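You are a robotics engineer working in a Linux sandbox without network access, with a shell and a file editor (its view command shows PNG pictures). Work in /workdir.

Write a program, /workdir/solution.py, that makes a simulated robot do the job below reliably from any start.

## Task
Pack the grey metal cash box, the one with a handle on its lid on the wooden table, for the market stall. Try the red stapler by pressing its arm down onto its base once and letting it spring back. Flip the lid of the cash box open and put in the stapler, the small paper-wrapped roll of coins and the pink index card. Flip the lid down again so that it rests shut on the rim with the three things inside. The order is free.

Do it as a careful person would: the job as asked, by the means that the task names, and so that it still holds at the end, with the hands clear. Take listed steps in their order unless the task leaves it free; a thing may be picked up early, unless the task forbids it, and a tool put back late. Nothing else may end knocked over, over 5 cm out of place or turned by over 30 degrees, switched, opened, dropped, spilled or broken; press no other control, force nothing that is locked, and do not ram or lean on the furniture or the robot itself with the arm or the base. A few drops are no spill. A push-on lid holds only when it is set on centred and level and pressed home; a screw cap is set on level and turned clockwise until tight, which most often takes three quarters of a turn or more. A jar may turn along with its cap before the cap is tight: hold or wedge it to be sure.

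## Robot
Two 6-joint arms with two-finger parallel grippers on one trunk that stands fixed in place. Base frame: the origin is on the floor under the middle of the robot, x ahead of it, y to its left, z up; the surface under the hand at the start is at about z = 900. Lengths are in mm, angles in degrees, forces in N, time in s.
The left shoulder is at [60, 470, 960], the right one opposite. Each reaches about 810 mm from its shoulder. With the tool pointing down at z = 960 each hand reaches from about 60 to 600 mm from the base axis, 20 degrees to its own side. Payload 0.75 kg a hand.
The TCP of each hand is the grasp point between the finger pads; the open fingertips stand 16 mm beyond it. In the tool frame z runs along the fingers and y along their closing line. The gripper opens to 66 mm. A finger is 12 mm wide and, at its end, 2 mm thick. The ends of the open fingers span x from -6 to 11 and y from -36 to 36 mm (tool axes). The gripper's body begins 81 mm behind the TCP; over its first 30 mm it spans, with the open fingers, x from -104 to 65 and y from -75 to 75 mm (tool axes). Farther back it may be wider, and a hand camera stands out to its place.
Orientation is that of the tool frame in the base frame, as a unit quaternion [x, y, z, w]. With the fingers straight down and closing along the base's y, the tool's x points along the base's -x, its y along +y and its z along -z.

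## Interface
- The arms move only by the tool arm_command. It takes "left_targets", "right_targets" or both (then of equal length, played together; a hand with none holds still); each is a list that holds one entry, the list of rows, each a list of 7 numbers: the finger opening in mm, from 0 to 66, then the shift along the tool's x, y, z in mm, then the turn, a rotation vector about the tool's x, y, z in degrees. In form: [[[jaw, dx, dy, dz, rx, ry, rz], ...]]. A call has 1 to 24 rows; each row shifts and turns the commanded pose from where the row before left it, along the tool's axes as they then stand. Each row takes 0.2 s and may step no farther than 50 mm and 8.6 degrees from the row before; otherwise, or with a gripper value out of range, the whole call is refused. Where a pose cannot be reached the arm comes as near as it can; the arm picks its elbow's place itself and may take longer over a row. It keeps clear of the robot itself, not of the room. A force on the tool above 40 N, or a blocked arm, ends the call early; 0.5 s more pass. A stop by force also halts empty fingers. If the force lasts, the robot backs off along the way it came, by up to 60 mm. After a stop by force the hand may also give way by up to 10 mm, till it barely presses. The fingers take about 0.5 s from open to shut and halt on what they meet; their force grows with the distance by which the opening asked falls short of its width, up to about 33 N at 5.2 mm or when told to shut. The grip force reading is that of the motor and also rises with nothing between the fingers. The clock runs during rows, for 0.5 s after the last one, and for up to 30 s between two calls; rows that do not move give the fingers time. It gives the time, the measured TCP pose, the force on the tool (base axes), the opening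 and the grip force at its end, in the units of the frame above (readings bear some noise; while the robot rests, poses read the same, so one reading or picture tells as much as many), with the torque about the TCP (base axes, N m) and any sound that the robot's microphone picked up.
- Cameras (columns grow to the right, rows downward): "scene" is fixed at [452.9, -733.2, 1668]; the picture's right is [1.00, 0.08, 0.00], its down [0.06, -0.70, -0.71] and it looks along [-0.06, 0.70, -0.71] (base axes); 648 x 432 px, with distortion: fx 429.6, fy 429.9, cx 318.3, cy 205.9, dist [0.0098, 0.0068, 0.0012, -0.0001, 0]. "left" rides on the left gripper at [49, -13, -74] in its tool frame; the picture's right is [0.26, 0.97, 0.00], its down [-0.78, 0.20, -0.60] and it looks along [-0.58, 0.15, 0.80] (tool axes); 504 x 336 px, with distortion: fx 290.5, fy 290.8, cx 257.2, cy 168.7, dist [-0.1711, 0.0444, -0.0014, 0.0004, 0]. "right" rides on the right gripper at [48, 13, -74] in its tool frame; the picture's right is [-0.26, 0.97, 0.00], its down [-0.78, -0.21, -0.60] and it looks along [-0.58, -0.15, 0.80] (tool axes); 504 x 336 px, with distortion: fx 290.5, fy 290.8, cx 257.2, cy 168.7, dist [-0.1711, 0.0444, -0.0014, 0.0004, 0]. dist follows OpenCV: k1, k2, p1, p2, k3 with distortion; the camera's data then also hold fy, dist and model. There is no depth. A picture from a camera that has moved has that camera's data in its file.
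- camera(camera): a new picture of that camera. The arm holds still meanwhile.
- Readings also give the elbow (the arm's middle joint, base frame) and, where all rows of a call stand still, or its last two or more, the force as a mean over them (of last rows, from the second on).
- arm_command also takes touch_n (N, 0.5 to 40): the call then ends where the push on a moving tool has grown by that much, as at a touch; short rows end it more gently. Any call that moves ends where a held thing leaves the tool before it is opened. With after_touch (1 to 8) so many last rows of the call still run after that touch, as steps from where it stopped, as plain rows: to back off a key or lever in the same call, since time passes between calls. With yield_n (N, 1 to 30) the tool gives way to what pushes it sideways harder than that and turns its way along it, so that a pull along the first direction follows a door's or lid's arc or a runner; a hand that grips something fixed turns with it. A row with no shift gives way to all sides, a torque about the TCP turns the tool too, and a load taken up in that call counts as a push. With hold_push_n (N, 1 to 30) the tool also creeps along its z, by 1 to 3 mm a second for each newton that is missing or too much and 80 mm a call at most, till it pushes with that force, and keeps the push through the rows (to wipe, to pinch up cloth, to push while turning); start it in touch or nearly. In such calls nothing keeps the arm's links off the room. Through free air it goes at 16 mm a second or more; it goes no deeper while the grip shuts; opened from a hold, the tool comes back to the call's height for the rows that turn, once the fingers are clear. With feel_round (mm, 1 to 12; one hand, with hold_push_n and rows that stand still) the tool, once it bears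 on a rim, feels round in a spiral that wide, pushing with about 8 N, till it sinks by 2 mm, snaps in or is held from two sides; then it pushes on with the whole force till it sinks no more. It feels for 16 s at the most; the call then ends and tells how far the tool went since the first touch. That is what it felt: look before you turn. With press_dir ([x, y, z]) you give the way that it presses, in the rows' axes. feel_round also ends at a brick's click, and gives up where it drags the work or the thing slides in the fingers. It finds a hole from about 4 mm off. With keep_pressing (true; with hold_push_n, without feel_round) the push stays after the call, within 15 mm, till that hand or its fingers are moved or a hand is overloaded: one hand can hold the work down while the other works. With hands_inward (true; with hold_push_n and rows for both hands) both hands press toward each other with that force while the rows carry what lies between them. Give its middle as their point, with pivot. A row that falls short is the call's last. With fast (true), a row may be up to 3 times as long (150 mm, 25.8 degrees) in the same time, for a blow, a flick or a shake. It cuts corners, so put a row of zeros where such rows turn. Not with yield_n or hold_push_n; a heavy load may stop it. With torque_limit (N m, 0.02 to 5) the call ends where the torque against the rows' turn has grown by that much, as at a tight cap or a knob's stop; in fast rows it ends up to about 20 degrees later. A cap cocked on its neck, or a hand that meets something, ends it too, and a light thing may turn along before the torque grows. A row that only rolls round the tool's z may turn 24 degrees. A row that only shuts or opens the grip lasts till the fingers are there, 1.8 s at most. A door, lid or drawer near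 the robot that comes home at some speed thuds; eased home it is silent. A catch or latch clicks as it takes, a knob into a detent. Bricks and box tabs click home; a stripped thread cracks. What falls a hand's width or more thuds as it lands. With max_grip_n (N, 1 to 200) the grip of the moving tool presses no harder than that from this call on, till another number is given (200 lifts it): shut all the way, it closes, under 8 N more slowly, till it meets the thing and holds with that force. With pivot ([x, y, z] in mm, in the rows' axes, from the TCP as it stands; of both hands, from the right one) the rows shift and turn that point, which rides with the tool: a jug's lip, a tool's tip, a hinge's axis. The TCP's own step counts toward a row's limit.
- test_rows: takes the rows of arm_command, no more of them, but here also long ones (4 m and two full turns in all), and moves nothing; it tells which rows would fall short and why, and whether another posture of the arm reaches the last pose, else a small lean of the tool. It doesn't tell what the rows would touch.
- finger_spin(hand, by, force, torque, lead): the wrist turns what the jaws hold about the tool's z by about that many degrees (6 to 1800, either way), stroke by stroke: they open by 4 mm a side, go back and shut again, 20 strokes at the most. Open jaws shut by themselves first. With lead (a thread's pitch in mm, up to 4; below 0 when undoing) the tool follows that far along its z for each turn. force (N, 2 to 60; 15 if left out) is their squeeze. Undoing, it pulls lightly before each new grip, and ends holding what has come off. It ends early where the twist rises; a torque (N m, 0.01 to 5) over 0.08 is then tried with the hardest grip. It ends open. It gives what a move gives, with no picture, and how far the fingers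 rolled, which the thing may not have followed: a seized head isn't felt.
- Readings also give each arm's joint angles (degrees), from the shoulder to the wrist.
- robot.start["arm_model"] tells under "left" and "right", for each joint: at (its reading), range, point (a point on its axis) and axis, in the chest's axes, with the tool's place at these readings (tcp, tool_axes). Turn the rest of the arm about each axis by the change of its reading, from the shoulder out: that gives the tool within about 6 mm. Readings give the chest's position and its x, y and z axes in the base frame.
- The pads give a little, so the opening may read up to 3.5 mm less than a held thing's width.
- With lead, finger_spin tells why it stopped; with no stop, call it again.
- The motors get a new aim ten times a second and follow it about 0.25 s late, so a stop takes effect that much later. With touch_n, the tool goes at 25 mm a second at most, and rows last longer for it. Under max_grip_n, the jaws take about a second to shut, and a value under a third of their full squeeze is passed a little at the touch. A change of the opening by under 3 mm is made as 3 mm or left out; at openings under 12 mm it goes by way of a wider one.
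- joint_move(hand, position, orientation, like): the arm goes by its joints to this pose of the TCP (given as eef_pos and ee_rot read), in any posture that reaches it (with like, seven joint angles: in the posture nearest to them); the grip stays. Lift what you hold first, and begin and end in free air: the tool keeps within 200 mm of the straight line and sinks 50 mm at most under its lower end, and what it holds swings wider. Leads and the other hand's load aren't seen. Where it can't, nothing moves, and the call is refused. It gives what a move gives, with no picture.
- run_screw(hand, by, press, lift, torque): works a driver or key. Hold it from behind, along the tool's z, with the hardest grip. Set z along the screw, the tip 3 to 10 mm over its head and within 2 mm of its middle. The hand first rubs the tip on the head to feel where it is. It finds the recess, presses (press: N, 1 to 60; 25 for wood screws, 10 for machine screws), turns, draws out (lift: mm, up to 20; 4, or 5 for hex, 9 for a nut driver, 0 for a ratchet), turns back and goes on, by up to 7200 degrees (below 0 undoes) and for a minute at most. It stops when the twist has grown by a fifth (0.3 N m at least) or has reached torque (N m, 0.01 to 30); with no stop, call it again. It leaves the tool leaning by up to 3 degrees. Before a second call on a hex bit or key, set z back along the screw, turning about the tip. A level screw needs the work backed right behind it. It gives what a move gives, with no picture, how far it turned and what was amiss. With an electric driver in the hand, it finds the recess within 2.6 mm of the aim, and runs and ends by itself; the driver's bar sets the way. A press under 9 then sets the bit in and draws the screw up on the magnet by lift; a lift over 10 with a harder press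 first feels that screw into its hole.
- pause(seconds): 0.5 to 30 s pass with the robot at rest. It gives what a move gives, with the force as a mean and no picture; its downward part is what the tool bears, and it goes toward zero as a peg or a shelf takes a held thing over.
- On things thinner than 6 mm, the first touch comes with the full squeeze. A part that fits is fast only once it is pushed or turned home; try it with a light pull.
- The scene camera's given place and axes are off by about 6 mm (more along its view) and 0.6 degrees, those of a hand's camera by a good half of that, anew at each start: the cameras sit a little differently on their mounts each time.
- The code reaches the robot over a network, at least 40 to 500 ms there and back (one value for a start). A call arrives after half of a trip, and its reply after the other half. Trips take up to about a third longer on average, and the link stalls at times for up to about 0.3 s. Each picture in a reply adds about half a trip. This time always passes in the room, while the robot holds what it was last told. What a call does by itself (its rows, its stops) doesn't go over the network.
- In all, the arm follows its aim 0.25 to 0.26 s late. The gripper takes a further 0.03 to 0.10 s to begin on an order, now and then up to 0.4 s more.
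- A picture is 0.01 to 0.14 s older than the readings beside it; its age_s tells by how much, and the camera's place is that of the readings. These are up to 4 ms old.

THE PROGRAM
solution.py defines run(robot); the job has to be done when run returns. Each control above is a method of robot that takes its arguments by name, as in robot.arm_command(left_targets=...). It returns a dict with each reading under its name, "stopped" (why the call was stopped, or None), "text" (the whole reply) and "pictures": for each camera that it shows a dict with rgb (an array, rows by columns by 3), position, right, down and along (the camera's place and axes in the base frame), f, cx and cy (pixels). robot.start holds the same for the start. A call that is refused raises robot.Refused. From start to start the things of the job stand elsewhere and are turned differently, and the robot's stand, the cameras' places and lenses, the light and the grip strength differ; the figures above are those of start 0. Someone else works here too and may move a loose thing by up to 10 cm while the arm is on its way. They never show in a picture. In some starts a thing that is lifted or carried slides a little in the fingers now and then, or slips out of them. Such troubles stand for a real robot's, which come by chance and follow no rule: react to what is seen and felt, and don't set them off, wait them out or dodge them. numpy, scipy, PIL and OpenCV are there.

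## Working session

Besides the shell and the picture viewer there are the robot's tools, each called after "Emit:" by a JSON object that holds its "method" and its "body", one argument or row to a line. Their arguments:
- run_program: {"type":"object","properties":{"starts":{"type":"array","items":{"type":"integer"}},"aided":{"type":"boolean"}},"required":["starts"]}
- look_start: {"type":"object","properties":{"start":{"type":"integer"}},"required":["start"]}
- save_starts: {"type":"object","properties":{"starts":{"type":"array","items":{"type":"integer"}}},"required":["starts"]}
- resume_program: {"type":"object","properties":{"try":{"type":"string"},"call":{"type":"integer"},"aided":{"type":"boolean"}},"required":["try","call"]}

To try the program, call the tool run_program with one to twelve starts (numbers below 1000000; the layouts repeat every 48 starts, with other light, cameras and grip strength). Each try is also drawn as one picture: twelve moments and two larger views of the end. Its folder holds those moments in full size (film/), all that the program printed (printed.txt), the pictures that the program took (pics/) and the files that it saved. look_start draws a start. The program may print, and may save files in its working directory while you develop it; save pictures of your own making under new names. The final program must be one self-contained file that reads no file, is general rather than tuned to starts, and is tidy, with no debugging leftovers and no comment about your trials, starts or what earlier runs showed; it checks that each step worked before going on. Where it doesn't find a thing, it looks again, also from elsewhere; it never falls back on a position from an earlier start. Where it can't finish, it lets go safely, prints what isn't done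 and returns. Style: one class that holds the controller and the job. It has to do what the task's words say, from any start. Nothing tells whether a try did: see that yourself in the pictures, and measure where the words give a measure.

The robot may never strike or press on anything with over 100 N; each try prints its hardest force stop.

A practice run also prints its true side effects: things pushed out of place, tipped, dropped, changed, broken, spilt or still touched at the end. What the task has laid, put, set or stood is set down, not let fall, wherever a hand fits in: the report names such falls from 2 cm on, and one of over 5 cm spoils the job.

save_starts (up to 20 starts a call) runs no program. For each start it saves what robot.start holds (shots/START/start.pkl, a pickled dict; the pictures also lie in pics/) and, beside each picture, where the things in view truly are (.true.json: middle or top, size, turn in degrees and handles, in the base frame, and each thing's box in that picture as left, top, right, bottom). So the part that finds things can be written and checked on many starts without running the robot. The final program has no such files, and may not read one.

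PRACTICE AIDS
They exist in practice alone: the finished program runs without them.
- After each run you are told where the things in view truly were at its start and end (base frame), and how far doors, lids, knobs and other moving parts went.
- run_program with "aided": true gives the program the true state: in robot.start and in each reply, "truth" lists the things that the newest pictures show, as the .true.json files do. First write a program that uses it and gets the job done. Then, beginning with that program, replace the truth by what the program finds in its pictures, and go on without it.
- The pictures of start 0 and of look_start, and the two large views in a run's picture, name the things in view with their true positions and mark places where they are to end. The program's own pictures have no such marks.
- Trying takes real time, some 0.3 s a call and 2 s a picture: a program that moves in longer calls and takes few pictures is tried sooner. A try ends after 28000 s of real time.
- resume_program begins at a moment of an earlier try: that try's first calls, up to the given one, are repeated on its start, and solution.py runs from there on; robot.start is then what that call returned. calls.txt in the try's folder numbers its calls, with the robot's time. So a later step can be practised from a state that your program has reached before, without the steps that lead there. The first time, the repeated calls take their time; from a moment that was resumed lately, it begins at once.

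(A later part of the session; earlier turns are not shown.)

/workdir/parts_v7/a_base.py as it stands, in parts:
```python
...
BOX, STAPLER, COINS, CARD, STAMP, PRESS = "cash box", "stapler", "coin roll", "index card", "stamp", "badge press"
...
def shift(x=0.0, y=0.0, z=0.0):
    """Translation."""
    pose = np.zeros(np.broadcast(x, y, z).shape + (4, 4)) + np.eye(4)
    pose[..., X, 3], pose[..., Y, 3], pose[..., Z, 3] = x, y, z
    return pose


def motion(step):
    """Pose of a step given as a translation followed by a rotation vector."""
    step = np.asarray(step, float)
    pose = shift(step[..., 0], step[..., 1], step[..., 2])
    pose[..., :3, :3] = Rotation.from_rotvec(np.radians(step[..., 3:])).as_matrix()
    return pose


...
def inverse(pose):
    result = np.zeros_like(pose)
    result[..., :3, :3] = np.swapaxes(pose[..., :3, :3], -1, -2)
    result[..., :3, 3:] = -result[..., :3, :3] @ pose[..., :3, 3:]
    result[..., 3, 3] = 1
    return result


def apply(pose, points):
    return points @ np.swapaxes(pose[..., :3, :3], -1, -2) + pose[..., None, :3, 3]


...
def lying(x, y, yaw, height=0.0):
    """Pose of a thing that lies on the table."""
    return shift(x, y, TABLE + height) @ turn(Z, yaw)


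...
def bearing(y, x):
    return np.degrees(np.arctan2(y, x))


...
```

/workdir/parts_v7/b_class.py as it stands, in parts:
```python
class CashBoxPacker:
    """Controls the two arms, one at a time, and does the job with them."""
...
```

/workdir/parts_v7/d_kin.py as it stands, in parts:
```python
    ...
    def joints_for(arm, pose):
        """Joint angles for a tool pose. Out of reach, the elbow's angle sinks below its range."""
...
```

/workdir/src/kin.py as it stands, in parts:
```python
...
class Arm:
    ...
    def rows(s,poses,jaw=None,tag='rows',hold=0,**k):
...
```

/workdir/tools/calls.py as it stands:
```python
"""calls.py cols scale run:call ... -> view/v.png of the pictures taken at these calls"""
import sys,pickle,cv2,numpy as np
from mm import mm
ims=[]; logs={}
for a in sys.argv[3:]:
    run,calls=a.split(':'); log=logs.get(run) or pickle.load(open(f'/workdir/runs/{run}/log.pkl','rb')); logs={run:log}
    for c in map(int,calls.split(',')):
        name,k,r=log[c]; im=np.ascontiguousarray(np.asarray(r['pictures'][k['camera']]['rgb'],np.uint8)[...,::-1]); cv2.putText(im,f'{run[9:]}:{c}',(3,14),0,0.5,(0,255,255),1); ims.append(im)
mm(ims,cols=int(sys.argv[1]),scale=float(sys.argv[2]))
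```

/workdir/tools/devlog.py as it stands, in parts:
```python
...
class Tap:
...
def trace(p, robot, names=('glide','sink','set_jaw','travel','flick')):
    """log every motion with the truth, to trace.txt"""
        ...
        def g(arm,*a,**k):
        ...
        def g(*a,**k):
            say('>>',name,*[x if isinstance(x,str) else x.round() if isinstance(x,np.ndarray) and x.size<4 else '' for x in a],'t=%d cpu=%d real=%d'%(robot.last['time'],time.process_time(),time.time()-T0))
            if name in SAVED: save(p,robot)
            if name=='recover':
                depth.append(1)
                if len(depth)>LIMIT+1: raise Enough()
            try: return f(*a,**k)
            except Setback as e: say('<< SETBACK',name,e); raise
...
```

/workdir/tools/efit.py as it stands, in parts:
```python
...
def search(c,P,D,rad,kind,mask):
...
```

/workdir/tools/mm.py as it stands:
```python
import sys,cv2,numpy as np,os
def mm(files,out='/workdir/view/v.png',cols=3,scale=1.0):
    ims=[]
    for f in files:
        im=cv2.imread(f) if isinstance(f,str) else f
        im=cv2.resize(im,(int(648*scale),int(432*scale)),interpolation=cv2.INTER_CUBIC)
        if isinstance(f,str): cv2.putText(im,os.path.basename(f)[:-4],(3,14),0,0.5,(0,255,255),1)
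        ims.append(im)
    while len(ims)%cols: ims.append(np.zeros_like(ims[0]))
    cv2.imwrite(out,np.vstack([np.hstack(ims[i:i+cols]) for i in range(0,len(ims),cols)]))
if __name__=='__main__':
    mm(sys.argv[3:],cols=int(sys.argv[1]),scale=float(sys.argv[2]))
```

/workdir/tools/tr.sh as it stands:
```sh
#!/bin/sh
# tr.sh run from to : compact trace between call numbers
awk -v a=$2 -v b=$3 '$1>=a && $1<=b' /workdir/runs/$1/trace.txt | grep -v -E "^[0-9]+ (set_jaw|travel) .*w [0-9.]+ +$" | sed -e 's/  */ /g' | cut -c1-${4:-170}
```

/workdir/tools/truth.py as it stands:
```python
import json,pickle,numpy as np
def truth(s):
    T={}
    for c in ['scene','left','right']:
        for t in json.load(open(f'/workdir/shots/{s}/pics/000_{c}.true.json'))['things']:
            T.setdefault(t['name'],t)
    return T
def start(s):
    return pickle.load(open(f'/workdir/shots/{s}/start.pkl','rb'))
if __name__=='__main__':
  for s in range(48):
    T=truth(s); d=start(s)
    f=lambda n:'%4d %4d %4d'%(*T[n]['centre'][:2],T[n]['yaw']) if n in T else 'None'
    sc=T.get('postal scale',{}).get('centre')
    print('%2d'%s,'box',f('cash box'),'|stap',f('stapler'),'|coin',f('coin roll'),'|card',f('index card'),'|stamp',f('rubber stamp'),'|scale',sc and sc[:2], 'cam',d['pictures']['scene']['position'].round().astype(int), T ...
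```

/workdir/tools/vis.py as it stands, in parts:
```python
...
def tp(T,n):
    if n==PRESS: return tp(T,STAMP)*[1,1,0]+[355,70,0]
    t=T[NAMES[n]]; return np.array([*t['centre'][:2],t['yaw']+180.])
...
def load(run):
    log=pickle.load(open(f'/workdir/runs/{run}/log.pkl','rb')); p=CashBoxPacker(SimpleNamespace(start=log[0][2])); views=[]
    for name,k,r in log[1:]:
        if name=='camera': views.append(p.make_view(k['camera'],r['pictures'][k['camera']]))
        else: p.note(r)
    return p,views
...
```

Emit:
{"method": "run_program", "body": {
  "starts": [96,101,102,104,105,106,107],
  "aided": true
}}

```text
start 96: the program ran to its end; ended at 609 s after 319 calls; force stops 0; side effects: none; picture: runs/044_start96/film.png
truly, at the start (base frame, mm): stapler arm middle [383.0, -23.0, 941.0], turned to -0.0 degrees (shut 0.0, open 9.0); cash box lid middle [549.0, -227.0, 976.0], turned to -0.0 degrees (shut 0.0, open 105.0); stapler middle [382.0, -22.0, 916.0], turned -33.0 degrees; cash box middle [549.0, -229.0, 926.0], turned -177.0 degrees; coin roll middle [319.0, -398.0, 912.0], turned -97.0 degrees; index card middle [384.0, 185.0, 901.0], turned 127.0 degrees; rubber stamp middle [350.0, -480.0, 939.0], turned 90.0 degrees
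truly, at the end (base frame, mm): cash box lid middle [549.0, -232.0, 976.0], turned to -0.0 degrees (shut 0.0, open 105.0); cash box middle [549.0, -234.0, 926.0], turned -178.0 degrees; index card middle [529.0, -259.0, 905.0], turned 7.0 degrees; rubber stamp middle [350.0, -480.0, 939.0], turned 90.0 degrees
truly, parts that move: stapler arm turns from 0 (shut) to 9 (open) degrees: -0 at the start, -0 to 9 on the way, -0 at the end; cash box lid turns from 0 (shut) to 105 (open) degrees: -0 at the start, -0 to 105 on the way, -0 at the end; badge press ram slides from 0 (shut) to 75 (open) mm: -0 at the start, -0 to -0 on the way, -0 at the end; binding punch punch lever turns from 0 (shut) to 70 (open) degrees: -0 at the start, -0 to -0 on the way, -0 at the end; badge press hand lever turns from 0 (shut) to 85 (open) degrees: -0 at the start, -0 to -0 on the way, -0 at the end; postal scale tare button slides from 0 (shut) to 2 (open) mm: -0 at the start, -0 to -0 on the way, -0 at the end
Could not yet put the stapler in: the stapler does not show where it was.
Could not yet put the stapler in: the stapler has been moved.
calls 320 t 609 cpu 52

start 101: the program ran to its end; ended at 588 s after 310 calls; force stops 0; side effects: none; picture: runs/044_start101/film.png
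truly, at the start (base frame, mm): stapler arm middle [485.0, 56.0, 941.0], turned to -0.0 degrees (shut 0.0, open 9.0); cash box lid middle [634.0, -202.0, 976.0], turned to -0.0 degrees (shut 0.0, open 105.0); stapler middle [485.0, 57.0, 916.0], turned -95.0 degrees; cash box middle [636.0, -202.0, 926.0], turned -87.0 degrees; coin roll middle [410.0, -199.0, 912.0], turned -99.0 degrees; index card middle [422.0, 261.0, 901.0], turned 91.0 degrees; rubber stamp middle [450.0, -382.0, 939.0], turned 90.0 degrees; postal scale middle [520.0, -710.0, 909.0], turned -90.0 degrees; microwave door middle [106.0, -808.0, 1001.0], turned to 0.0 degrees (shut 0.0, open 100.0)
truly, at the end (base frame, mm): cash box lid middle [633.0, -199.0, 976.0], turned to -0.0 degrees (shut 0.0, open 105.0); cash box middle [636.0, -199.0, 926.0], turned -86.0 degrees; index card middle [658.0, -227.0, 905.0], turned 82.0 degrees; rubber stamp middle [450.0, -382.0, 939.0], turned 90.0 degrees; postal scale middle [520.0, -710.0, 909.0], turned -90.0 degrees; microwave door middle [106.0, -808.0, 1001.0], turned to 0.0 degrees (shut 0.0, open 100.0)
truly, parts that move: stapler arm turns from 0 (shut) to 9 (open) degrees: -0 at the start, -0 to 9 on the way, -0 at the end; cash box lid turns from 0 (shut) to 105 (open) degrees: -0 at the start, -0 to 105 on the way, -0 at the end; microwave door turns from 0 (shut) to 100 (open) degrees: 0 at the start, 0 to 0 on the way, 0 at the end; badge press ram slides from 0 (shut) to 75 (open) mm: -0 at the start, -0 to -0 on the way, -0 at the end; badge press hand lever turns from 0 (shut) to 85 (open) degrees: -0 at the start, -0 to -0 on the way, -0 at the end; binding punch punch lever turns from 0 (shut) to 70 (open) degrees: -0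 at the start, -0 to -0 on the way, -0 at the end; safe two key slides from 0 (shut) to 2 (open) mm: -0 at the start, -0 to -0 on the way, -0 at the end; safe three key slides from 0 (shut) to 2 (open) mm: -0 at the start, -0 to -0 on the way, -0 at the end
calls 311 t 587 cpu 44

start 102: the program ran to its end; ended at 423 s after 237 calls; force stops 3, the hardest at 62 N; side effects: none; picture: runs/044_start102/film.png
truly, at the start (base frame, mm): stapler arm middle [397.0, 118.0, 941.0], turned to -0.0 degrees (shut 0.0, open 9.0); cash box lid middle [561.0, -71.0, 976.0], turned to -0.0 degrees (shut 0.0, open 105.0); stapler middle [398.0, 117.0, 916.0], turned 156.0 degrees; cash box middle [561.0, -69.0, 926.0], turned -4.0 degrees; coin roll middle [387.0, -292.0, 912.0], turned -80.0 degrees; index card middle [402.0, 276.0, 901.0], turned -113.0 degrees; rubber stamp middle [400.0, -380.0, 939.0], turned 90.0 degrees; postal scale tare button middle [384.0, -665.0, 919.0], slid to -0.0 (shut 0.0, open 2.0); postal scale middle [470.0, -610.0, 909.0], turned -90.0 degrees; microwave door middle [56.0, -708.0, 1001.0], turned to 0.0 degrees (shut 0.0, open 100.0)
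truly, at the end (base frame, mm): stapler arm middle [362.0, 44.0, 941.0], turned to -0.0 degrees (shut 0.0, open 9.0); cash box lid middle [578.0, 79.0, 1034.0], turned to 105.0 degrees (shut 0.0, open 105.0); stapler middle [362.0, 43.0, 916.0], turned 91.0 degrees; cash box middle [570.0, -51.0, 927.0], turned -4.0 degrees; coin roll middle [515.0, -303.0, 912.0], turned -52.0 degrees; index card middle [383.0, -86.0, 901.0], turned 177.0 degrees; rubber stamp middle [400.0, -380.0, 939.0], turned 90.0 degrees; badge press ram middle [755.0, -310.0, 1046.0], slid to -0.0 (shut 0.0, open 75.0); badge press middle [800.0, -310.0, 995.0], turned -90.0 degrees
truly, parts that move: stapler arm turns from 0 (shut) to 9 (open) degrees: -0 at the start, -0 to 9 on the way, -0 at the end; cash box lid turns from 0 (shut) to 105 (open) degrees: -0 at the start, -0 to 105 on the way, 105 at the end; postal scale tare button slides from 0 (shut) to 2 (open) mm: -0 at the start, -0 to -0 on the way, -0 at the end; microwave door turns from 0 (shut) to 100 (open) degrees: 0 at the start, 0 to 0 on the way, 0 at the end; badge press ram slides from 0 (shut) to 75 (open) mm: -0 at the start, -0 to -0 on the way, -0 at the end; binding punch punch lever turns from 0 (shut) to 70 (open) degrees: -0 at the start, -0 to -0 on the way, -0 at the end; safe three key slides from 0 (shut) to 2 (open) mm: -0 at the start, -0 to -0 on the way, -0 at the end; safe two key slides from 0 (shut) to 2 (open) mm: -0 at the start, -0 to -0 on the way, -0 at the end
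Could not yet put the index card in: the cash box has been moved.
Could not yet put the index card in: stopped in row 3 (right hand): the force on the tool passed its limit at 62 N (the readings are from after the stop); the commanded pose is now the measured one.
Could not yet put the index card in: stopped in row 4 (right hand): the force on the tool passed its limit at 58 N (the readings are from after the stop); the commanded pose is now the measured one.
Could not yet put the index card in: the card cannot be slid to a good place.
Could not yet put the index card in: the card cannot be slid to a good place.
Could not yet put the index card in: the card cannot be slid to a good place.
Could not yet put the index card in: stopped in row 3 (right hand): the force on the tool passed its limit at 40 N (the readings are from after the stop); the commanded pose is now the measured one.
Could not yet put the index card in: the index card has been moved.
enough setbacks

start 104: the program ran to its end; ended at 588 s after 330 calls; force stops 0; side effects: none; picture: runs/044_start104/film.png
truly, at the start (base frame, mm): stapler arm middle [386.0, 20.0, 941.0], turned to -0.0 degrees (shut 0.0, open 9.0); cash box lid middle [555.0, -199.0, 976.0], turned to -0.0 degrees (shut 0.0, open 105.0); stapler middle [387.0, 21.0, 916.0], turned -119.0 degrees; cash box middle [553.0, -199.0, 926.0], turned 82.0 degrees; coin roll middle [392.0, -288.0, 912.0], turned 108.0 degrees; index card middle [400.0, 140.0, 901.0], turned 0.0 degrees; rubber stamp middle [400.0, -430.0, 939.0], turned 90.0 degrees; postal scale tare button middle [384.0, -715.0, 919.0], slid to -0.0 (shut 0.0, open 2.0); postal scale middle [470.0, -660.0, 909.0], turned -90.0 degrees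; microwave door middle [56.0, -758.0, 1001.0], turned to 0.0 degrees (shut 0.0, open 100.0)
truly, at the end (base frame, mm): cash box lid middle [550.0, -199.0, 976.0], turned to -0.0 degrees (shut 0.0, open 105.0); cash box middle [548.0, -199.0, 926.0], turned 82.0 degrees; index card middle [542.0, -167.0, 907.0], turned 96.0 degrees; rubber stamp middle [400.0, -430.0, 939.0], turned 90.0 degrees; postal scale tare button middle [384.0, -715.0, 919.0], slid to -0.0 (shut 0.0, open 2.0); postal scale middle [470.0, -660.0, 909.0], turned -90.0 degrees; microwave door middle [56.0, -758.0, 1001.0], turned to 0.0 degrees (shut 0.0, open 100.0)
truly, parts that move: stapler arm turns from 0 (shut) to 9 (open) degrees: -0 at the start, -0 to 9 on the way, -0 at the end; cash box lid turns from 0 (shut) to 105 (open) degrees: -0 at the start, -0 to 105 on the way, -0 at the end; postal scale tare button slides from 0 (shut) to 2 (open) mm: -0 at the start, -0 to -0 on the way, -0 at the end; microwave door turns from 0 (shut) to 100 (open) degrees: 0 at the start, 0 to 0 on the way, 0 at the end; badge press hand lever turns from 0 (shut) to 85 (open) degrees: -0 at the start, -0 to -0 on the way, -0 at the end; badge press ram slides from 0 (shut) to 75 (open) mm: -0 at the start, -0 to -0 on the way, -0 at the end; safe three key slides from 0 (shut) to 2 (open) mm: -0 at the start, -0 to -0 on the way, -0 at the end; safe two key slides from 0 (shut) to 2 (open) mm: -0 at the start, -0 to -0 on the way, -0 at the end
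Could not yet open the lid: the lid did not come up.
Could not yet open the lid: the lid fell shut again.
calls 331 t 587 cpu 58

start 105: the program ran to its end; ended at 597 s after 325 calls; force stops 0; side effects: none; picture: runs/044_start105/film.png
truly, at the start (base frame, mm): stapler arm middle [367.0, 32.0, 941.0], turned to -0.0 degrees (shut 0.0, open 9.0); cash box lid middle [594.0, -106.0, 976.0], turned to -0.0 degrees (shut 0.0, open 105.0); stapler middle [367.0, 33.0, 916.0], turned -87.0 degrees; cash box middle [594.0, -108.0, 926.0], turned 170.0 degrees; coin roll middle [347.0, -165.0, 912.0], turned 142.0 degrees; index card middle [392.0, 183.0, 901.0], turned -6.0 degrees; rubber stamp middle [350.0, -380.0, 939.0], turned 90.0 degrees; postal scale middle [420.0, -610.0, 909.0], turned -90.0 degrees; postal scale tare button middle [334.0, -665.0, 919.0], slid to -0.0 (shut 0.0, open 2.0); badge press ram middle [705.0, -310.0, 1046.0], slid to -0.0 (shut 0.0, open 75.0)
truly, at the end (base frame, mm): cash box lid middle [588.0, -115.0, 976.0], turned to -0.0 degrees (shut 0.0, open 105.0); cash box middle [588.0, -117.0, 926.0], turned 169.0 degrees; index card middle [546.0, -115.0, 905.0], turned -105.0 degrees; rubber stamp middle [350.0, -380.0, 939.0], turned 90.0 degrees; postal scale tare button middle [334.0, -665.0, 919.0], slid to -0.0 (shut 0.0, open 2.0); postal scale middle [420.0, -610.0, 909.0], turned -90.0 degrees; microwave door middle [6.0, -708.0, 1001.0], turned to 0.0 degrees (shut 0.0, open 100.0)
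truly, parts that move: stapler arm turns from 0 (shut) to 9 (open) degrees: -0 at the start, -0 to 9 on the way, -0 at the end; cash box lid turns from 0 (shut) to 105 (open) degrees: -0 at the start, -0 to 105 on the way, -0 at the end; postal scale tare button slides from 0 (shut) to 2 (open) mm: -0 at the start, -0 to -0 on the way, -0 at the end; badge press ram slides from 0 (shut) to 75 (open) mm: -0 at the start, -0 to -0 on the way, 0 at the end; binding punch punch lever turns from 0 (shut) to 70 (open) degrees: -0 at the start, -0 to -0 on the way, -0 at the end; microwave door turns from 0 (shut) to 100 (open) degrees: 0 at the start, 0 to 0 on the way, 0 at the end; badge press hand lever turns from 0 (shut) to 85 (open) degrees: -0 at the start, -0 to -0 on the way, -0 at the end; top filing cabinet drawer slides from 0 (shut) to 535 (open) mm: 0 at the start, 0 to 0 on the way, 0 at the end
Could not yet try the stapler: the stapler does not show where it was.
Could not yet try the stapler: the stapler has been moved.
Could not yet put the stapler in: the stapler has swung round in the fingers.
calls 326 t 597 cpu 49

start 106: the program ran to its end; ended at 609 s after 321 calls; force stops 0; side effects: none; picture: runs/044_start106/film.png
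truly, at the start (base frame, mm): stapler arm middle [341.0, -30.0, 941.0], turned to -0.0 degrees (shut 0.0, open 9.0); cash box lid middle [569.0, -140.0, 976.0], turned to -0.0 degrees (shut 0.0, open 105.0); stapler middle [340.0, -29.0, 916.0], turned -45.0 degrees; cash box middle [569.0, -138.0, 926.0], turned 5.0 degrees; coin roll middle [399.0, -308.0, 912.0], turned 81.0 degrees; index card middle [375.0, 219.0, 901.0], turned 46.0 degrees; rubber stamp middle [350.0, -380.0, 939.0], turned 90.0 degrees; postal scale middle [420.0, -610.0, 909.0], turned -90.0 degrees; postal scale tare button middle [334.0, -665.0, 919.0], slid to -0.0 (shut 0.0, open 2.0); microwave door middle [6.0, -708.0, 1001.0], turned to 0.0 degrees (shut 0.0, open 100.0); badge press ram middle [705.0, -310.0, 1046.0], slid to -0.0 (shut 0.0, open 75.0)
truly, at the end (base frame, mm): cash box lid middle [568.0, -126.0, 976.0], turned to -0.0 degrees (shut 0.0, open 105.0); cash box middle [568.0, -124.0, 926.0], turned 4.0 degrees; index card middle [576.0, -130.0, 905.0], turned 9.0 degrees; rubber stamp middle [350.0, -380.0, 939.0], turned 90.0 degrees; postal scale middle [420.0, -610.0, 909.0], turned -90.0 degrees; postal scale tare button middle [334.0, -665.0, 919.0], slid to -0.0 (shut 0.0, open 2.0); microwave door middle [6.0, -708.0, 1001.0], turned to 0.0 degrees (shut 0.0, open 100.0)
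truly, parts that move: stapler arm turns from 0 (shut) to 9 (open) degrees: -0 at the start, -0 to 9 on the way, -0 at the end; cash box lid turns from 0 (shut) to 105 (open) degrees: -0 at the start, -0 to 105 on the way, -0 at the end; postal scale tare button slides from 0 (shut) to 2 (open) mm: -0 at the start, -0 to -0 on the way, -0 at the end; microwave door turns from 0 (shut) to 100 (open) degrees: 0 at the start, 0 to 0 on the way, 0 at the end; badge press ram slides from 0 (shut) to 75 (open) mm: -0 at the start, -0 to -0 on the way, -0 at the end; binding punch punch lever turns from 0 (shut) to 70 (open) degrees: -0 at the start, -0 to -0 on the way, -0 at the end; badge press hand lever turns from 0 (shut) to 85 (open) degrees: -0 at the start, -0 to -0 on the way, -0 at the end; safe two key slides from 0 (shut) to 2 (open) mm: -0 at the start, -0 to -0 on the way, -0 at the end
Could not yet put the index card in: the index card does not show where it was.
Could not yet put the index card in: the index card has been moved.
Could not yet put the index card in: the index card has been moved.
Could not yet put the index card in: the cash box has been moved.
calls 322 t 608 cpu 63

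start 107: the program ran to its end; ended at 418 s after 183 calls; force stops 0; side effects: cash box was pushed out of place; picture: runs/044_start107/film.png
truly, at the start (base frame, mm): stapler arm middle [395.0, -25.0, 941.0], turned to -0.0 degrees (shut 0.0, open 9.0); cash box lid middle [545.0, -167.0, 976.0], turned to -0.0 degrees (shut 0.0, open 105.0); stapler middle [395.0, -26.0, 916.0], turned 96.0 degrees; cash box middle [547.0, -167.0, 926.0], turned -86.0 degrees; coin roll middle [354.0, -207.0, 912.0], turned -99.0 degrees; index card middle [409.0, 217.0, 901.0], turned 117.0 degrees; rubber stamp middle [400.0, -430.0, 939.0], turned 90.0 degrees; postal scale tare button middle [384.0, -715.0, 919.0], slid to -0.0 (shut 0.0, open 2.0); postal scale middle [470.0, -660.0, 909.0], turned -90.0 degrees; microwave door middle [56.0, -758.0, 1001.0], turned to 0.0 degrees (shut 0.0, open 100.0)
truly, at the end (base frame, mm): stapler arm middle [397.0, -22.0, 941.0], turned to -0.0 degrees (shut 0.0, open 9.0); cash box lid middle [592.0, -231.0, 976.0], turned to -0.0 degrees (shut 0.0, open 105.0); stapler middle [397.0, -23.0, 916.0], turned 97.0 degrees; cash box middle [595.0, -230.0, 927.0], turned -84.0 degrees; coin roll middle [354.0, -207.0, 912.0], turned -99.0 degrees; index card middle [409.0, 217.0, 901.0], turned 117.0 degrees; badge press ram middle [755.0, -360.0, 1046.0], slid to -0.0 (shut 0.0, open 75.0); badge press hand lever middle [841.0, -390.0, 1213.0], turned to -0.0 degrees (shut 0.0, open 85.0); rubber stamp middle [400.0, -430.0, 939.0], turned 90.0 degrees; badge press middle [800.0, -360.0, 995.0], turned -90.0 degrees
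truly, parts that move: stapler arm turns from 0 (shut) to 9 (open) degrees: -0 at the start, -0 to 9 on the way, -0 at the end; cash box lid turns from 0 (shut) to 105 (open) degrees: -0 at the start, -0 to -0 on the way, -0 at the end; postal scale tare button slides from 0 (shut) to 2 (open) mm: -0 at the start, -0 to -0 on the way, -0 at the end; microwave door turns from 0 (shut) to 100 (open) degrees: 0 at the start, 0 to 0 on the way, 0 at the end; badge press ram slides from 0 (shut) to 75 (open) mm: -0 at the start, -0 to -0 on the way, -0 at the end; badge press hand lever turns from 0 (shut) to 85 (open) degrees: -0 at the start, -0 to -0 on the way, -0 at the end; binding punch punch lever turns from 0 (shut) to 70 (open) degrees: -0 at the start, -0 to -0 on the way, -0 at the end
Could not yet open the lid: the cash box has been moved.
Could not yet open the lid: the lid did not come up.
Could not yet open the lid: the lid did not come up.
Could not yet open the lid: the lid did not come up.
Could not yet open the lid: the lid did not come up.
Could not yet open the lid: the lid did not come up.
Could not yet open the lid: the lid did not come up.
Could not yet open the lid: the lid did not come up.
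enough setbacks
```

```bash
cd /workdir/tools; sh tr.sh 044_start107 28 125 170 | grep -v "lid_shows\|>> inspect\|>> recover"
```

```text
28 glide r [396 -83 967] e [ 1 -1 5] F [ 4 2 18] el72 w 14.2 arm3.4 
29 glide r [397 -84 963] e [ 1 -2 8] F [ 2 0 20] el72 w 14.6 stap[395,-25,916,96,0] arm5.3 
30 glide r [397 -83 961] e [ 2 -2 11] F [ 2 -1 23] el73 w 14.6 stap[396,-24,916,96,0] arm6.4 
31 glide r [398 -84 957] e [ 2 -2 13] F [ 4 2 26] el74 w 14.6 arm8.6 
32 glide r [399 -84 956] e [ 3 -2 18] F [ 3 -1 32] el74 w 15.0 stap[397,-23,916,97,0] arm9.0 
33 glide r [ 394 -82 1009] e [-2 0 3] F [-3 -4 -9] el65 w 13.7 arm-0.0 
33 >> open_lid t=60 cpu=6 real=81
36 see r cash box True cash[-5.2 0.5 0.3] lid 0.0
38 travel r [ 413 -152 994] e [ 0 0 -3] F [2 2 5] el108 w 65.9 cash[566,-229,927,-86,0] 
40 see r None False cash[-24.4 62.6 0.7] lid 0.0
41 scenebox near 0.44 far 0.70 [ 18. -63. 0.] lid 0.0
41 << SETBACK open_lid the cash box has been moved
42 glide r [ 375 -145 1008] e [-1 1 -4] F [ 8 16 -4] el109 w 65.9 
44 see r cash box True cash[-5.9 1.6 -0.2] lid 0.0
44 >> open_lid t=84 cpu=12 real=118
47 see r cash box True cash[-5.7 0.3 -0. ] lid 0.0
50 see r None False cash[-5.7 -0.2 -0.1] lid 0.0
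51 scenebox near 0.70 far 0.49 [0. 0. 0.] lid 0.0
52 glide r [ 454 -256 956] e [-2 0 -2] F [-11 -7 6] el137 w 65.9 
56 glide r [ 476 -255 959] e [ 1 -1 1] F [-13 -8 0] el133 w 65.9 
57 seam_shows True true lid -0.0
58 flick r [ 497 -252 1035] e [0 0 0] F [2 2 7] el124 w 65.9 cash[569,-231,927,-85,0] 
59 glide r [ 665 -243 1151] e [ 2 -3 3] F [-19 -12 -7] el66 w 65.9 
60 glide r [ 612 -245 1168] e [ 0 -1 1] F [18 10 4] el78 w 65.9 
62 see r cash box True cash[-5.3 3.8 -0.7] lid 0.0
62 << SETBACK open_lid the lid did not come up
63 glide r [ 481 -320 1211] e [ 1 3 -5] F [ 1 -2 -10] el72 w 65.9 
65 see r cash box True cash[-6.2 2.6 -0.7] lid 0.0
65 >> open_lid t=133 cpu=18 real=181
68 see r cash box True cash[-5.5 0.7 -0.6] lid 0.0
72 see r None False cash[-5.2 0.4 -0.7] lid 0.0
73 scenebox near 0.72 far 0.50 [-3. 9. 0.] lid 0.0
74 glide r [ 458 -260 955] e [-2 -2 -4] F [-10 -7 5] el136 w 65.9 
78 glide r [ 479 -256 958] e [1 0 0] F [-16 -9 3] el132 w 65.9 
79 seam_shows True true lid -0.0
80 flick r [ 501 -252 1034] e [0 0 0] F [2 1 7] el123 w 65.9 cash[574,-230,927,-85,0] 
81 glide r [ 663 -241 1149] e [0 0 1] F [-17 -8 -4] el73 w 65.9 
82 glide r [ 611 -244 1158] e [ 1 1 -3] F [18 11 2] el85 w 65.9 
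84 see r cash box True cash[-6. 1.6 -0.8] lid 0.0
84 << SETBACK open_lid the lid did not come up
85 glide r [ 452 -323 1255] e [ 1 3 -6] F [ 1 -1 -9] el81 w 65.9 
87 see r cash box True cash[-4.8 1. -0.4] lid 0.0
87 >> open_lid t=183 cpu=24 real=244
90 see r cash box True cash[-4.9 -0.9 -0.4] lid 0.0
93 see r None False cash[-4.7 -1.1 -0.3] lid 0.0
94 scenebox near 0.72 far 0.52 [-3. 9. 0.] lid 0.0
95 glide r [ 465 -257 957] e [-1 1 -2] F [-11 -8 5] el135 w 65.9 
98 glide r [ 483 -257 956] e [-1 0 -3] F [-11 -7 2] el131 w 65.9 
99 seam_shows True true lid -0.0
100 flick r [ 504 -249 1036] e [0 0 0] F [3 1 8] el122 w 65.9 cash[577,-230,927,-85,0] 
101 glide r [ 672 -244 1147] e [ 1 -3 0] F [-19 -11 -6] el67 w 65.9 
102 glide r [ 620 -245 1166] e [0 0 1] F [19 11 4] el79 w 65.9 
104 see r cash box True cash[-3.9 1.4 -0.6] lid 0.0
104 << SETBACK open_lid the lid did not come up
105 glide r [ 488 -321 1207] e [ 1 2 -5] F [ 0 0 -10] el72 w 65.9 
107 see r cash box True cash[-5. 0.8 -0.7] lid 0.0
107 >> open_lid t=230 cpu=30 real=302
110 see r cash box True cash[-4.6 -1.4 -0.4] lid 0.0
113 see r None False cash[-4.6 -1.6 -0.3] lid 0.0
114 scenebox near 0.72 far 0.52 [-3. 12. 0.] lid 0.0
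115 glide r [ 466 -259 957] e [-2 0 -2] F [-10 -7 5] el135 w 65.9 
117 glide r [ 488 -256 958] e [ 1 1 -1] F [-13 -7 3] el131 w 65.9 
118 seam_shows True true lid -0.0
119 flick r [ 505 -250 1031] e [0 0 0] F [1 1 6] el122 w 65.9 cash[580,-230,927,-85,0] 
120 glide r [ 675 -243 1147] e [ 2 -1 -1] F [-17 -11 -3] el69 w 65.9 
121 glide r [ 619 -246 1163] e [-1 0 0] F [18 10 2] el82 w 65.9 
123 see r cash box True cash[-3.8 0.9 -0.5] lid 0.0
123 << SETBACK open_lid the lid did not come up
124 glide r [ 470 -322 1250] e [ 0 2 -5] F [ 1 -2 -10] el78 w 65.9 
```

```bash
cd /workdir/tools; cat t_flick.py; python3 calls.py 2 1.0 044_start107:57,79,99,118
```

```text
from vis import *
import os,re
for run in sorted(r for r in os.listdir('/workdir/runs') if r[:3] in sys.argv[1].split(',')):
    log=pickle.load(open(f'/workdir/runs/{run}/log.pkl','rb')); L=open(f'/workdir/runs/{run}/trace.txt').read().split('\n')
    TT=[]; T={}; out=[]; bad=False
    for n,k,r in log: T={**T,**{t['name']:t for t in r.get('truth',[])}}; TT.append(T)
    for j,l in enumerate(L):
        m=re.search(r'cash\[([^]]*)\]',l) if ' see ' in l else None
        if m: e=np.array(m.group(1).split(),float)
        if ' glide ' in l: g=l
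        if ' flick ' not in l: continue
        c=int(g.split()[0]); hand={'l':'left','r':'right'}[g.split()[2]]; r=log[c][2]
        f=next(i for i in range(c,c+4) if log[i][1].get('fast')); rows=np.array(log[f][1][hand+'_targets'][0])
        pos=np.array(re.search(r'\[([^]]*)\]',g).group(1).split(),float); R=Rotation.from_quat(r[hand+'_ee_rot']).as_matrix()
        tip=pos+16*R[:,2]-33*np.sign(R[2,1])*R[:,1]+2.8*R[:,0]; B=lying(*(tp(TT[c],BOX)+e)); q=apply(inverse(B),tip[None])[0]; d=B[:3,:3].T@R[:,2]
        mv=B[:2,:2].T@(tp(TT[f],BOX)-tp(TT[c],BOX))[:2]; a=TT[f]['cash box lid']['now']; bad|=a<5
        out.append('s%.0f y%.0f>%.0f%s b%.0f'%(np.linalg.norm(rows[1,1:4]),q[1],a,'c' if 'click' in str(log[f][2].get('heard')) else '',mv[1]))
    if out: print(run[:3],run[9:],hand[0],'az%.0f d%.0f el%.0f'%(bearing(d[0],-d[1]),np.degrees(np.arcsin(-d[2])),r[hand+'_joint angles'][3]),' | '.join(out))
```

View /workdir/view/v.png

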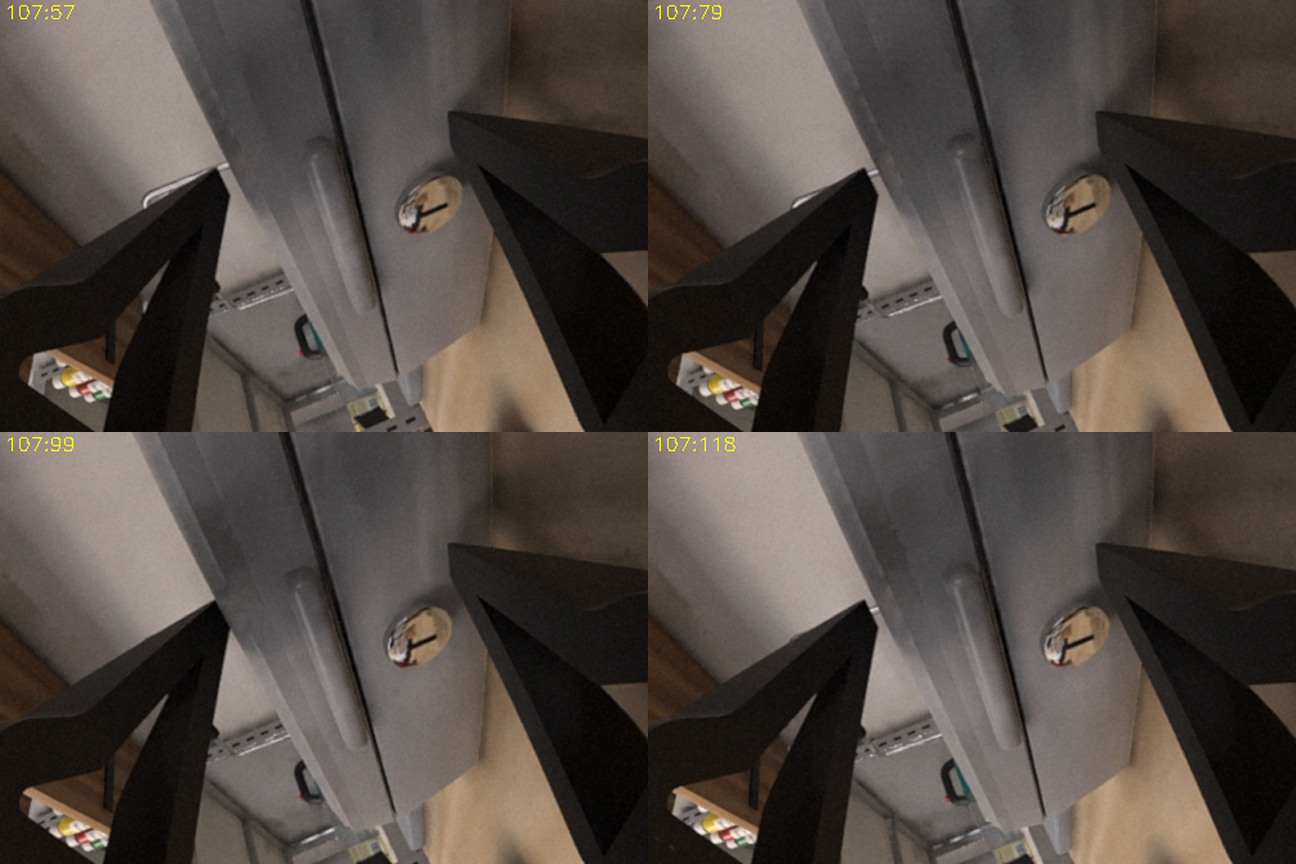

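```bash
cd /workdir/tools; cat > t_flick2.py <<'E'
"""per flick: geometry, joint steps of the stroke, duration, outcome"""
from vis import *
import os,re
arms={n:SimpleNamespace(shoulder=np.array([60.,y,960])) for n,y in(('left',470),('right',-470))}
for run in sorted(r for r in os.listdir('/workdir/runs') if r[:3] in sys.argv[1].split(',')):
    log=pickle.load(open(f'/workdir/runs/{run}/log.pkl','rb')); L=open(f'/workdir/runs/{run}/trace.txt').read().split('\n')
    TT=[]; T={}
    for n,k,r in log: T={**T,**{t['name']:t for t in r.get('truth',[])}}; TT.append(T)
    times={int(l.split()[0]):float(l.split()[1]) for l in open(f'/workdir/runs/{run}/calls.txt') if l[0].isdigit()}
    for j,l in enumerate(L):
        m=re.search(r'cash\[([^]]*)\]',l) if ' see ' in l else None
        if m: e=np.array(m.group(1).split(),float)
        if ' glide ' in l: g=l
        if ' flick ' not in l: continue
        c=int(g.split()[0]); hand={'l':'left','r':'right'}[g.split()[2]]; r=log[c][2]
        f=next(i for i in range(c,c+4) if log[i][1].get('fast')); rows=np.array(log[f][1][hand+'_targets'][0])
        pos=np.array(re.search(r'\[([^]]*)\]',g).group(1).split(),float); R=Rotation.from_quat(r[hand+'_ee_rot']).as_matrix()
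        tip=pos+16*R[:,2]-33*np.sign(R[2,1])*R[:,1]+2.8*R[:,0]; B=lying(*(tp(TT[c],BOX)+e)); q=apply(inverse(B),tip[None])[0]; d=B[:3,:3].T@R[:,2]
        mv=B[:2,:2].T@(tp(TT[f],BOX)-tp(TT[c],BOX))[:2]; a=TT[f]['cash box lid']['now']
        P=shift(*r[hand+'_eef_pos']); P[:3,:3]=R; P1=P@motion(rows[0,1:]); P2=P1@motion(rows[1,1:]); J=CashBoxPacker.joints_for(arms[hand],np.array([P1,P2]))
        print(run[:3],run[9:].rjust(3),hand[0],'az%3.0f d%2.0f'%(bearing(d[0],-d[1]),np.degrees(np.arcsin(-d[2]))),'J',J[0][1:5].astype(int),'dJ',(J[1]-J[0])[1:].astype(int),'s%3.0f'%np.linalg.norm(rows[1,1:4]),q.astype(int),'dt %.2f'%(log[f][2]['time']-log[f-1][2].get('time',times[f-1])),'>%.0f%s b%.0f'%(a,'c' if 'click' in str(log[f][2].get('heard')) else '',mv[1]))
E
OMP_NUM_THREADS=1 python3 t_flick2.py 041,042,044 | sed 's/  */ /g'
```

```text
041 64 r az 33 d18 J [ 20 104 -88 59] dJ [ -8 -12 11 2 -23] s119 [-19 80 21] dt 1.70 >18 b-1
041 67 r az -4 d23 J [33 82 64 88] dJ [ -5 -13 0 7 17] s119 [21 82 22] dt 1.60 >16 b-4
041 68 r az -5 d15 J [ 28 94 -86 67] dJ [ -8 -11 7 1 -20] s119 [23 79 22] dt 1.90 >14 b-8
041 69 r az 3 d22 J [ 33 81 -66 88] dJ [ -5 -14 0 7 -18] s119 [-22 80 23] dt 1.90 >-0c b-1
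041 69 r az 3 d21 J [ 34 80 -66 88] dJ [ -5 -11 0 5 -15] s101 [-22 81 22] dt 1.90 >14 b-5
041 71 r az 6 d20 J [ 33 82 -71 82] dJ [ -5 -13 1 6 -18] s119 [-22 81 23] dt 1.70 >-0c b-1
041 71 r az 7 d20 J [ 33 82 -71 81] dJ [ -5 -10 1 4 -15] s101 [-21 81 20] dt 1.70 >14 b-6
041 74 r az -7 d21 J [ 19 109 -86 58] dJ [ -9 -11 11 2 -24] s119 [-10 108 17] dt 1.60 >-0 b-5
041 74 r az 19 d20 J [ 15 115 -117 34] dJ [-12 -15 43 -3 -51] s149 [-16 85 20] dt 1.70 >-0c b-7
041 74 r az 16 d21 J [ 16 113 -114 34] dJ [-10 -13 38 -3 -44] s131 [-16 84 21] dt 1.70 >16 b-13
041 75 r az -3 d17 J [ 19 110 -88 63] dJ [-10 -10 9 1 -23] s119 [-19 82 21] dt 1.60 >15 b-12
041 76 r az-10 d22 J [36 78 74 69] dJ [ -6 -12 -5 5 18] s119 [21 83 18] dt 1.60 >10 b-10
041 77 r az 5 d20 J [ 13 116 -102 45] dJ [-10 -11 22 0 -31] s119 [-18 82 20] dt 1.60 >16 b-13
041 78 r az 15 d21 J [ 28 93 -71 79] dJ [ -7 -11 2 5 -18] s119 [-17 85 20] dt 1.50 >16 b-4
041 79 r az -5 d24 J [33 81 63 88] dJ [ -5 -13 0 8 17] s119 [21 83 22] dt 1.80 >16 b-4
041 80 r az-13 d19 J [36 77 79 66] dJ [ -6 -12 -7 4 19] s119 [21 79 20] dt 1.60 >12 b-9
042 552 r az 4 d18 J [30 88 79 69] dJ [ -7 -12 -6 4 20] s119 [-19 79 21] dt 1.40 >14 b-7
042 81 r az-36 d19 J [31 86 88 48] dJ [ -6 -13 -16 2 25] s119 [17 84 25] dt 1.50 >-0 b1
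042 81 r az-39 d19 J [31 87 90 46] dJ [ -8 -15 -21 4 31] s149 [20 83 19] dt 1.40 >12 b-8
042 82 r az -1 d18 J [27 93 83 63] dJ [ -7 -11 -8 3 21] s119 [20 78 20] dt 1.70 >13 b-9
042 83 r az-18 d20 J [35 80 78 65] dJ [ -6 -12 -7 4 19] s119 [19 84 20] dt 1.60 >9 b-9
042 85 r az -3 d23 J [34 80 66 86] dJ [ -5 -14 0 7 18] s119 [19 83 24] dt 1.70 >17 b-8
042 86 r az 1 d21 J [ 23 100 86 54] dJ [ -8 -11 -13 2 23] s119 [20 83 21] dt 1.70 >-0 b-4
042 86 r az 1 d21 J [23 99 86 54] dJ [ -9 -15 -16 4 29] s149 [23 81 22] dt 1.60 >14 b-12
042 88 r az -3 d19 J [ 25 97 -84 62] dJ [ -8 -11 9 3 -21] s119 [-21 81 21] dt 1.70 >15 b-11
042 89 r az -7 d23 J [34 80 69 80] dJ [ -5 -13 -1 6 18] s119 [17 83 22] dt 1.40 >17 b-8
042 90 l az 24 d21 J [ 17 110 -104 38] dJ [ -9 -11 26 0 -34] s119 [-18 85 21] dt 1.60 >15 b-14
042 93 r az-36 d22 J [38 74 77 56] dJ [ -4 -15 -11 5 22] s119 [18 97 21] dt 1.50 >0 b-5
042 93 r az-35 d22 J [38 73 76 56] dJ [ -5 -14 -10 5 21] s119 [20 93 22] dt 1.50 >18 b-1
042 94 r az 3 d22 J [ 34 80 -72 73] dJ [ -6 -13 4 5 -18] s119 [-20 83 22] dt 1.50 >13 b-7
042 95 r az 33 d23 J [ 18 107 -87 52] dJ [ -8 -12 14 3 -25] s119 [-20 85 21] dt 1.60 >20 b-8
044 101 r az 1 d21 J [ 34 81 -76 68] dJ [ -6 -12 6 5 -19] s119 [19 81 20] dt 1.90 >12 b-10
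044 102 r az 1 d23 J [32 84 77 62] dJ [ -6 -12 -8 5 20] s119 [19 81 21] dt 1.70 >12 b-12
044 104 r az -7 d19 J [33 82 68 91] dJ [ -5 -13 1 6 18] s119 [20 80 23] dt 1.60 >0 b-4
044 104 r az -7 d18 J [33 82 68 92] dJ [ -6 -18 2 8 23] s149 [21 80 21] dt 1.60 >-0c b2
044 104 r az -9 d19 J [34 80 68 92] dJ [ -5 -15 2 7 20] s131 [21 79 22] dt 1.60 >17 b-5
044 105 r az 5 d18 J [ 34 81 -75 77] dJ [ -6 -12 3 4 -18] s119 [-19 79 21] dt 1.70 >12 b-8
044 106 r az-10 d20 J [34 80 76 72] dJ [ -6 -11 -4 4 18] s119 [20 80 19] dt 1.80 >11 b-11
044 107 r az 12 d18 J [ 4 132 -140 34] dJ [-13 -11 42 -13 -47] s119 [-21 80 22] dt 2.00 >-0 b-3
044 107 r az 11 d18 J [ 5 132 -139 35] dJ [-15 -15 56 -13 -62] s149 [-20 81 21] dt 2.30 >-0 b-5
044 107 r az 10 d19 J [ 5 131 -137 34] dJ [-14 -15 58 -11 -64] s149 [-20 83 19] dt 2.20 >-0 b-3
044 107 r az 10 d18 J [ 6 130 -137 34] dJ [-14 -15 56 -12 -63] s149 [-19 80 21] dt 2.30 >-0 b-3
044 107 r az 8 d19 J [ 7 129 -133 33] dJ [-14 -15 55 -9 -62] s149 [-19 82 18] dt 2.20 >-0 b-4
044 107 r az 7 d19 J [ 7 127 -131 34] dJ [-13 -15 53 -9 -60] s149 [-20 80 22] dt 2.20 >-0 b-5
044 107 r az 4 d20 J [ 8 125 -124 33] dJ [-13 -16 50 -5 -58] s149 [-21 83 21] dt 2.00 >-0 b-6
044 96 r az 2 d18 J [ 34 81 -69 90] dJ [ -5 -13 -1 6 -18] s119 [-21 79 22] dt 1.80 >17 b-6
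```

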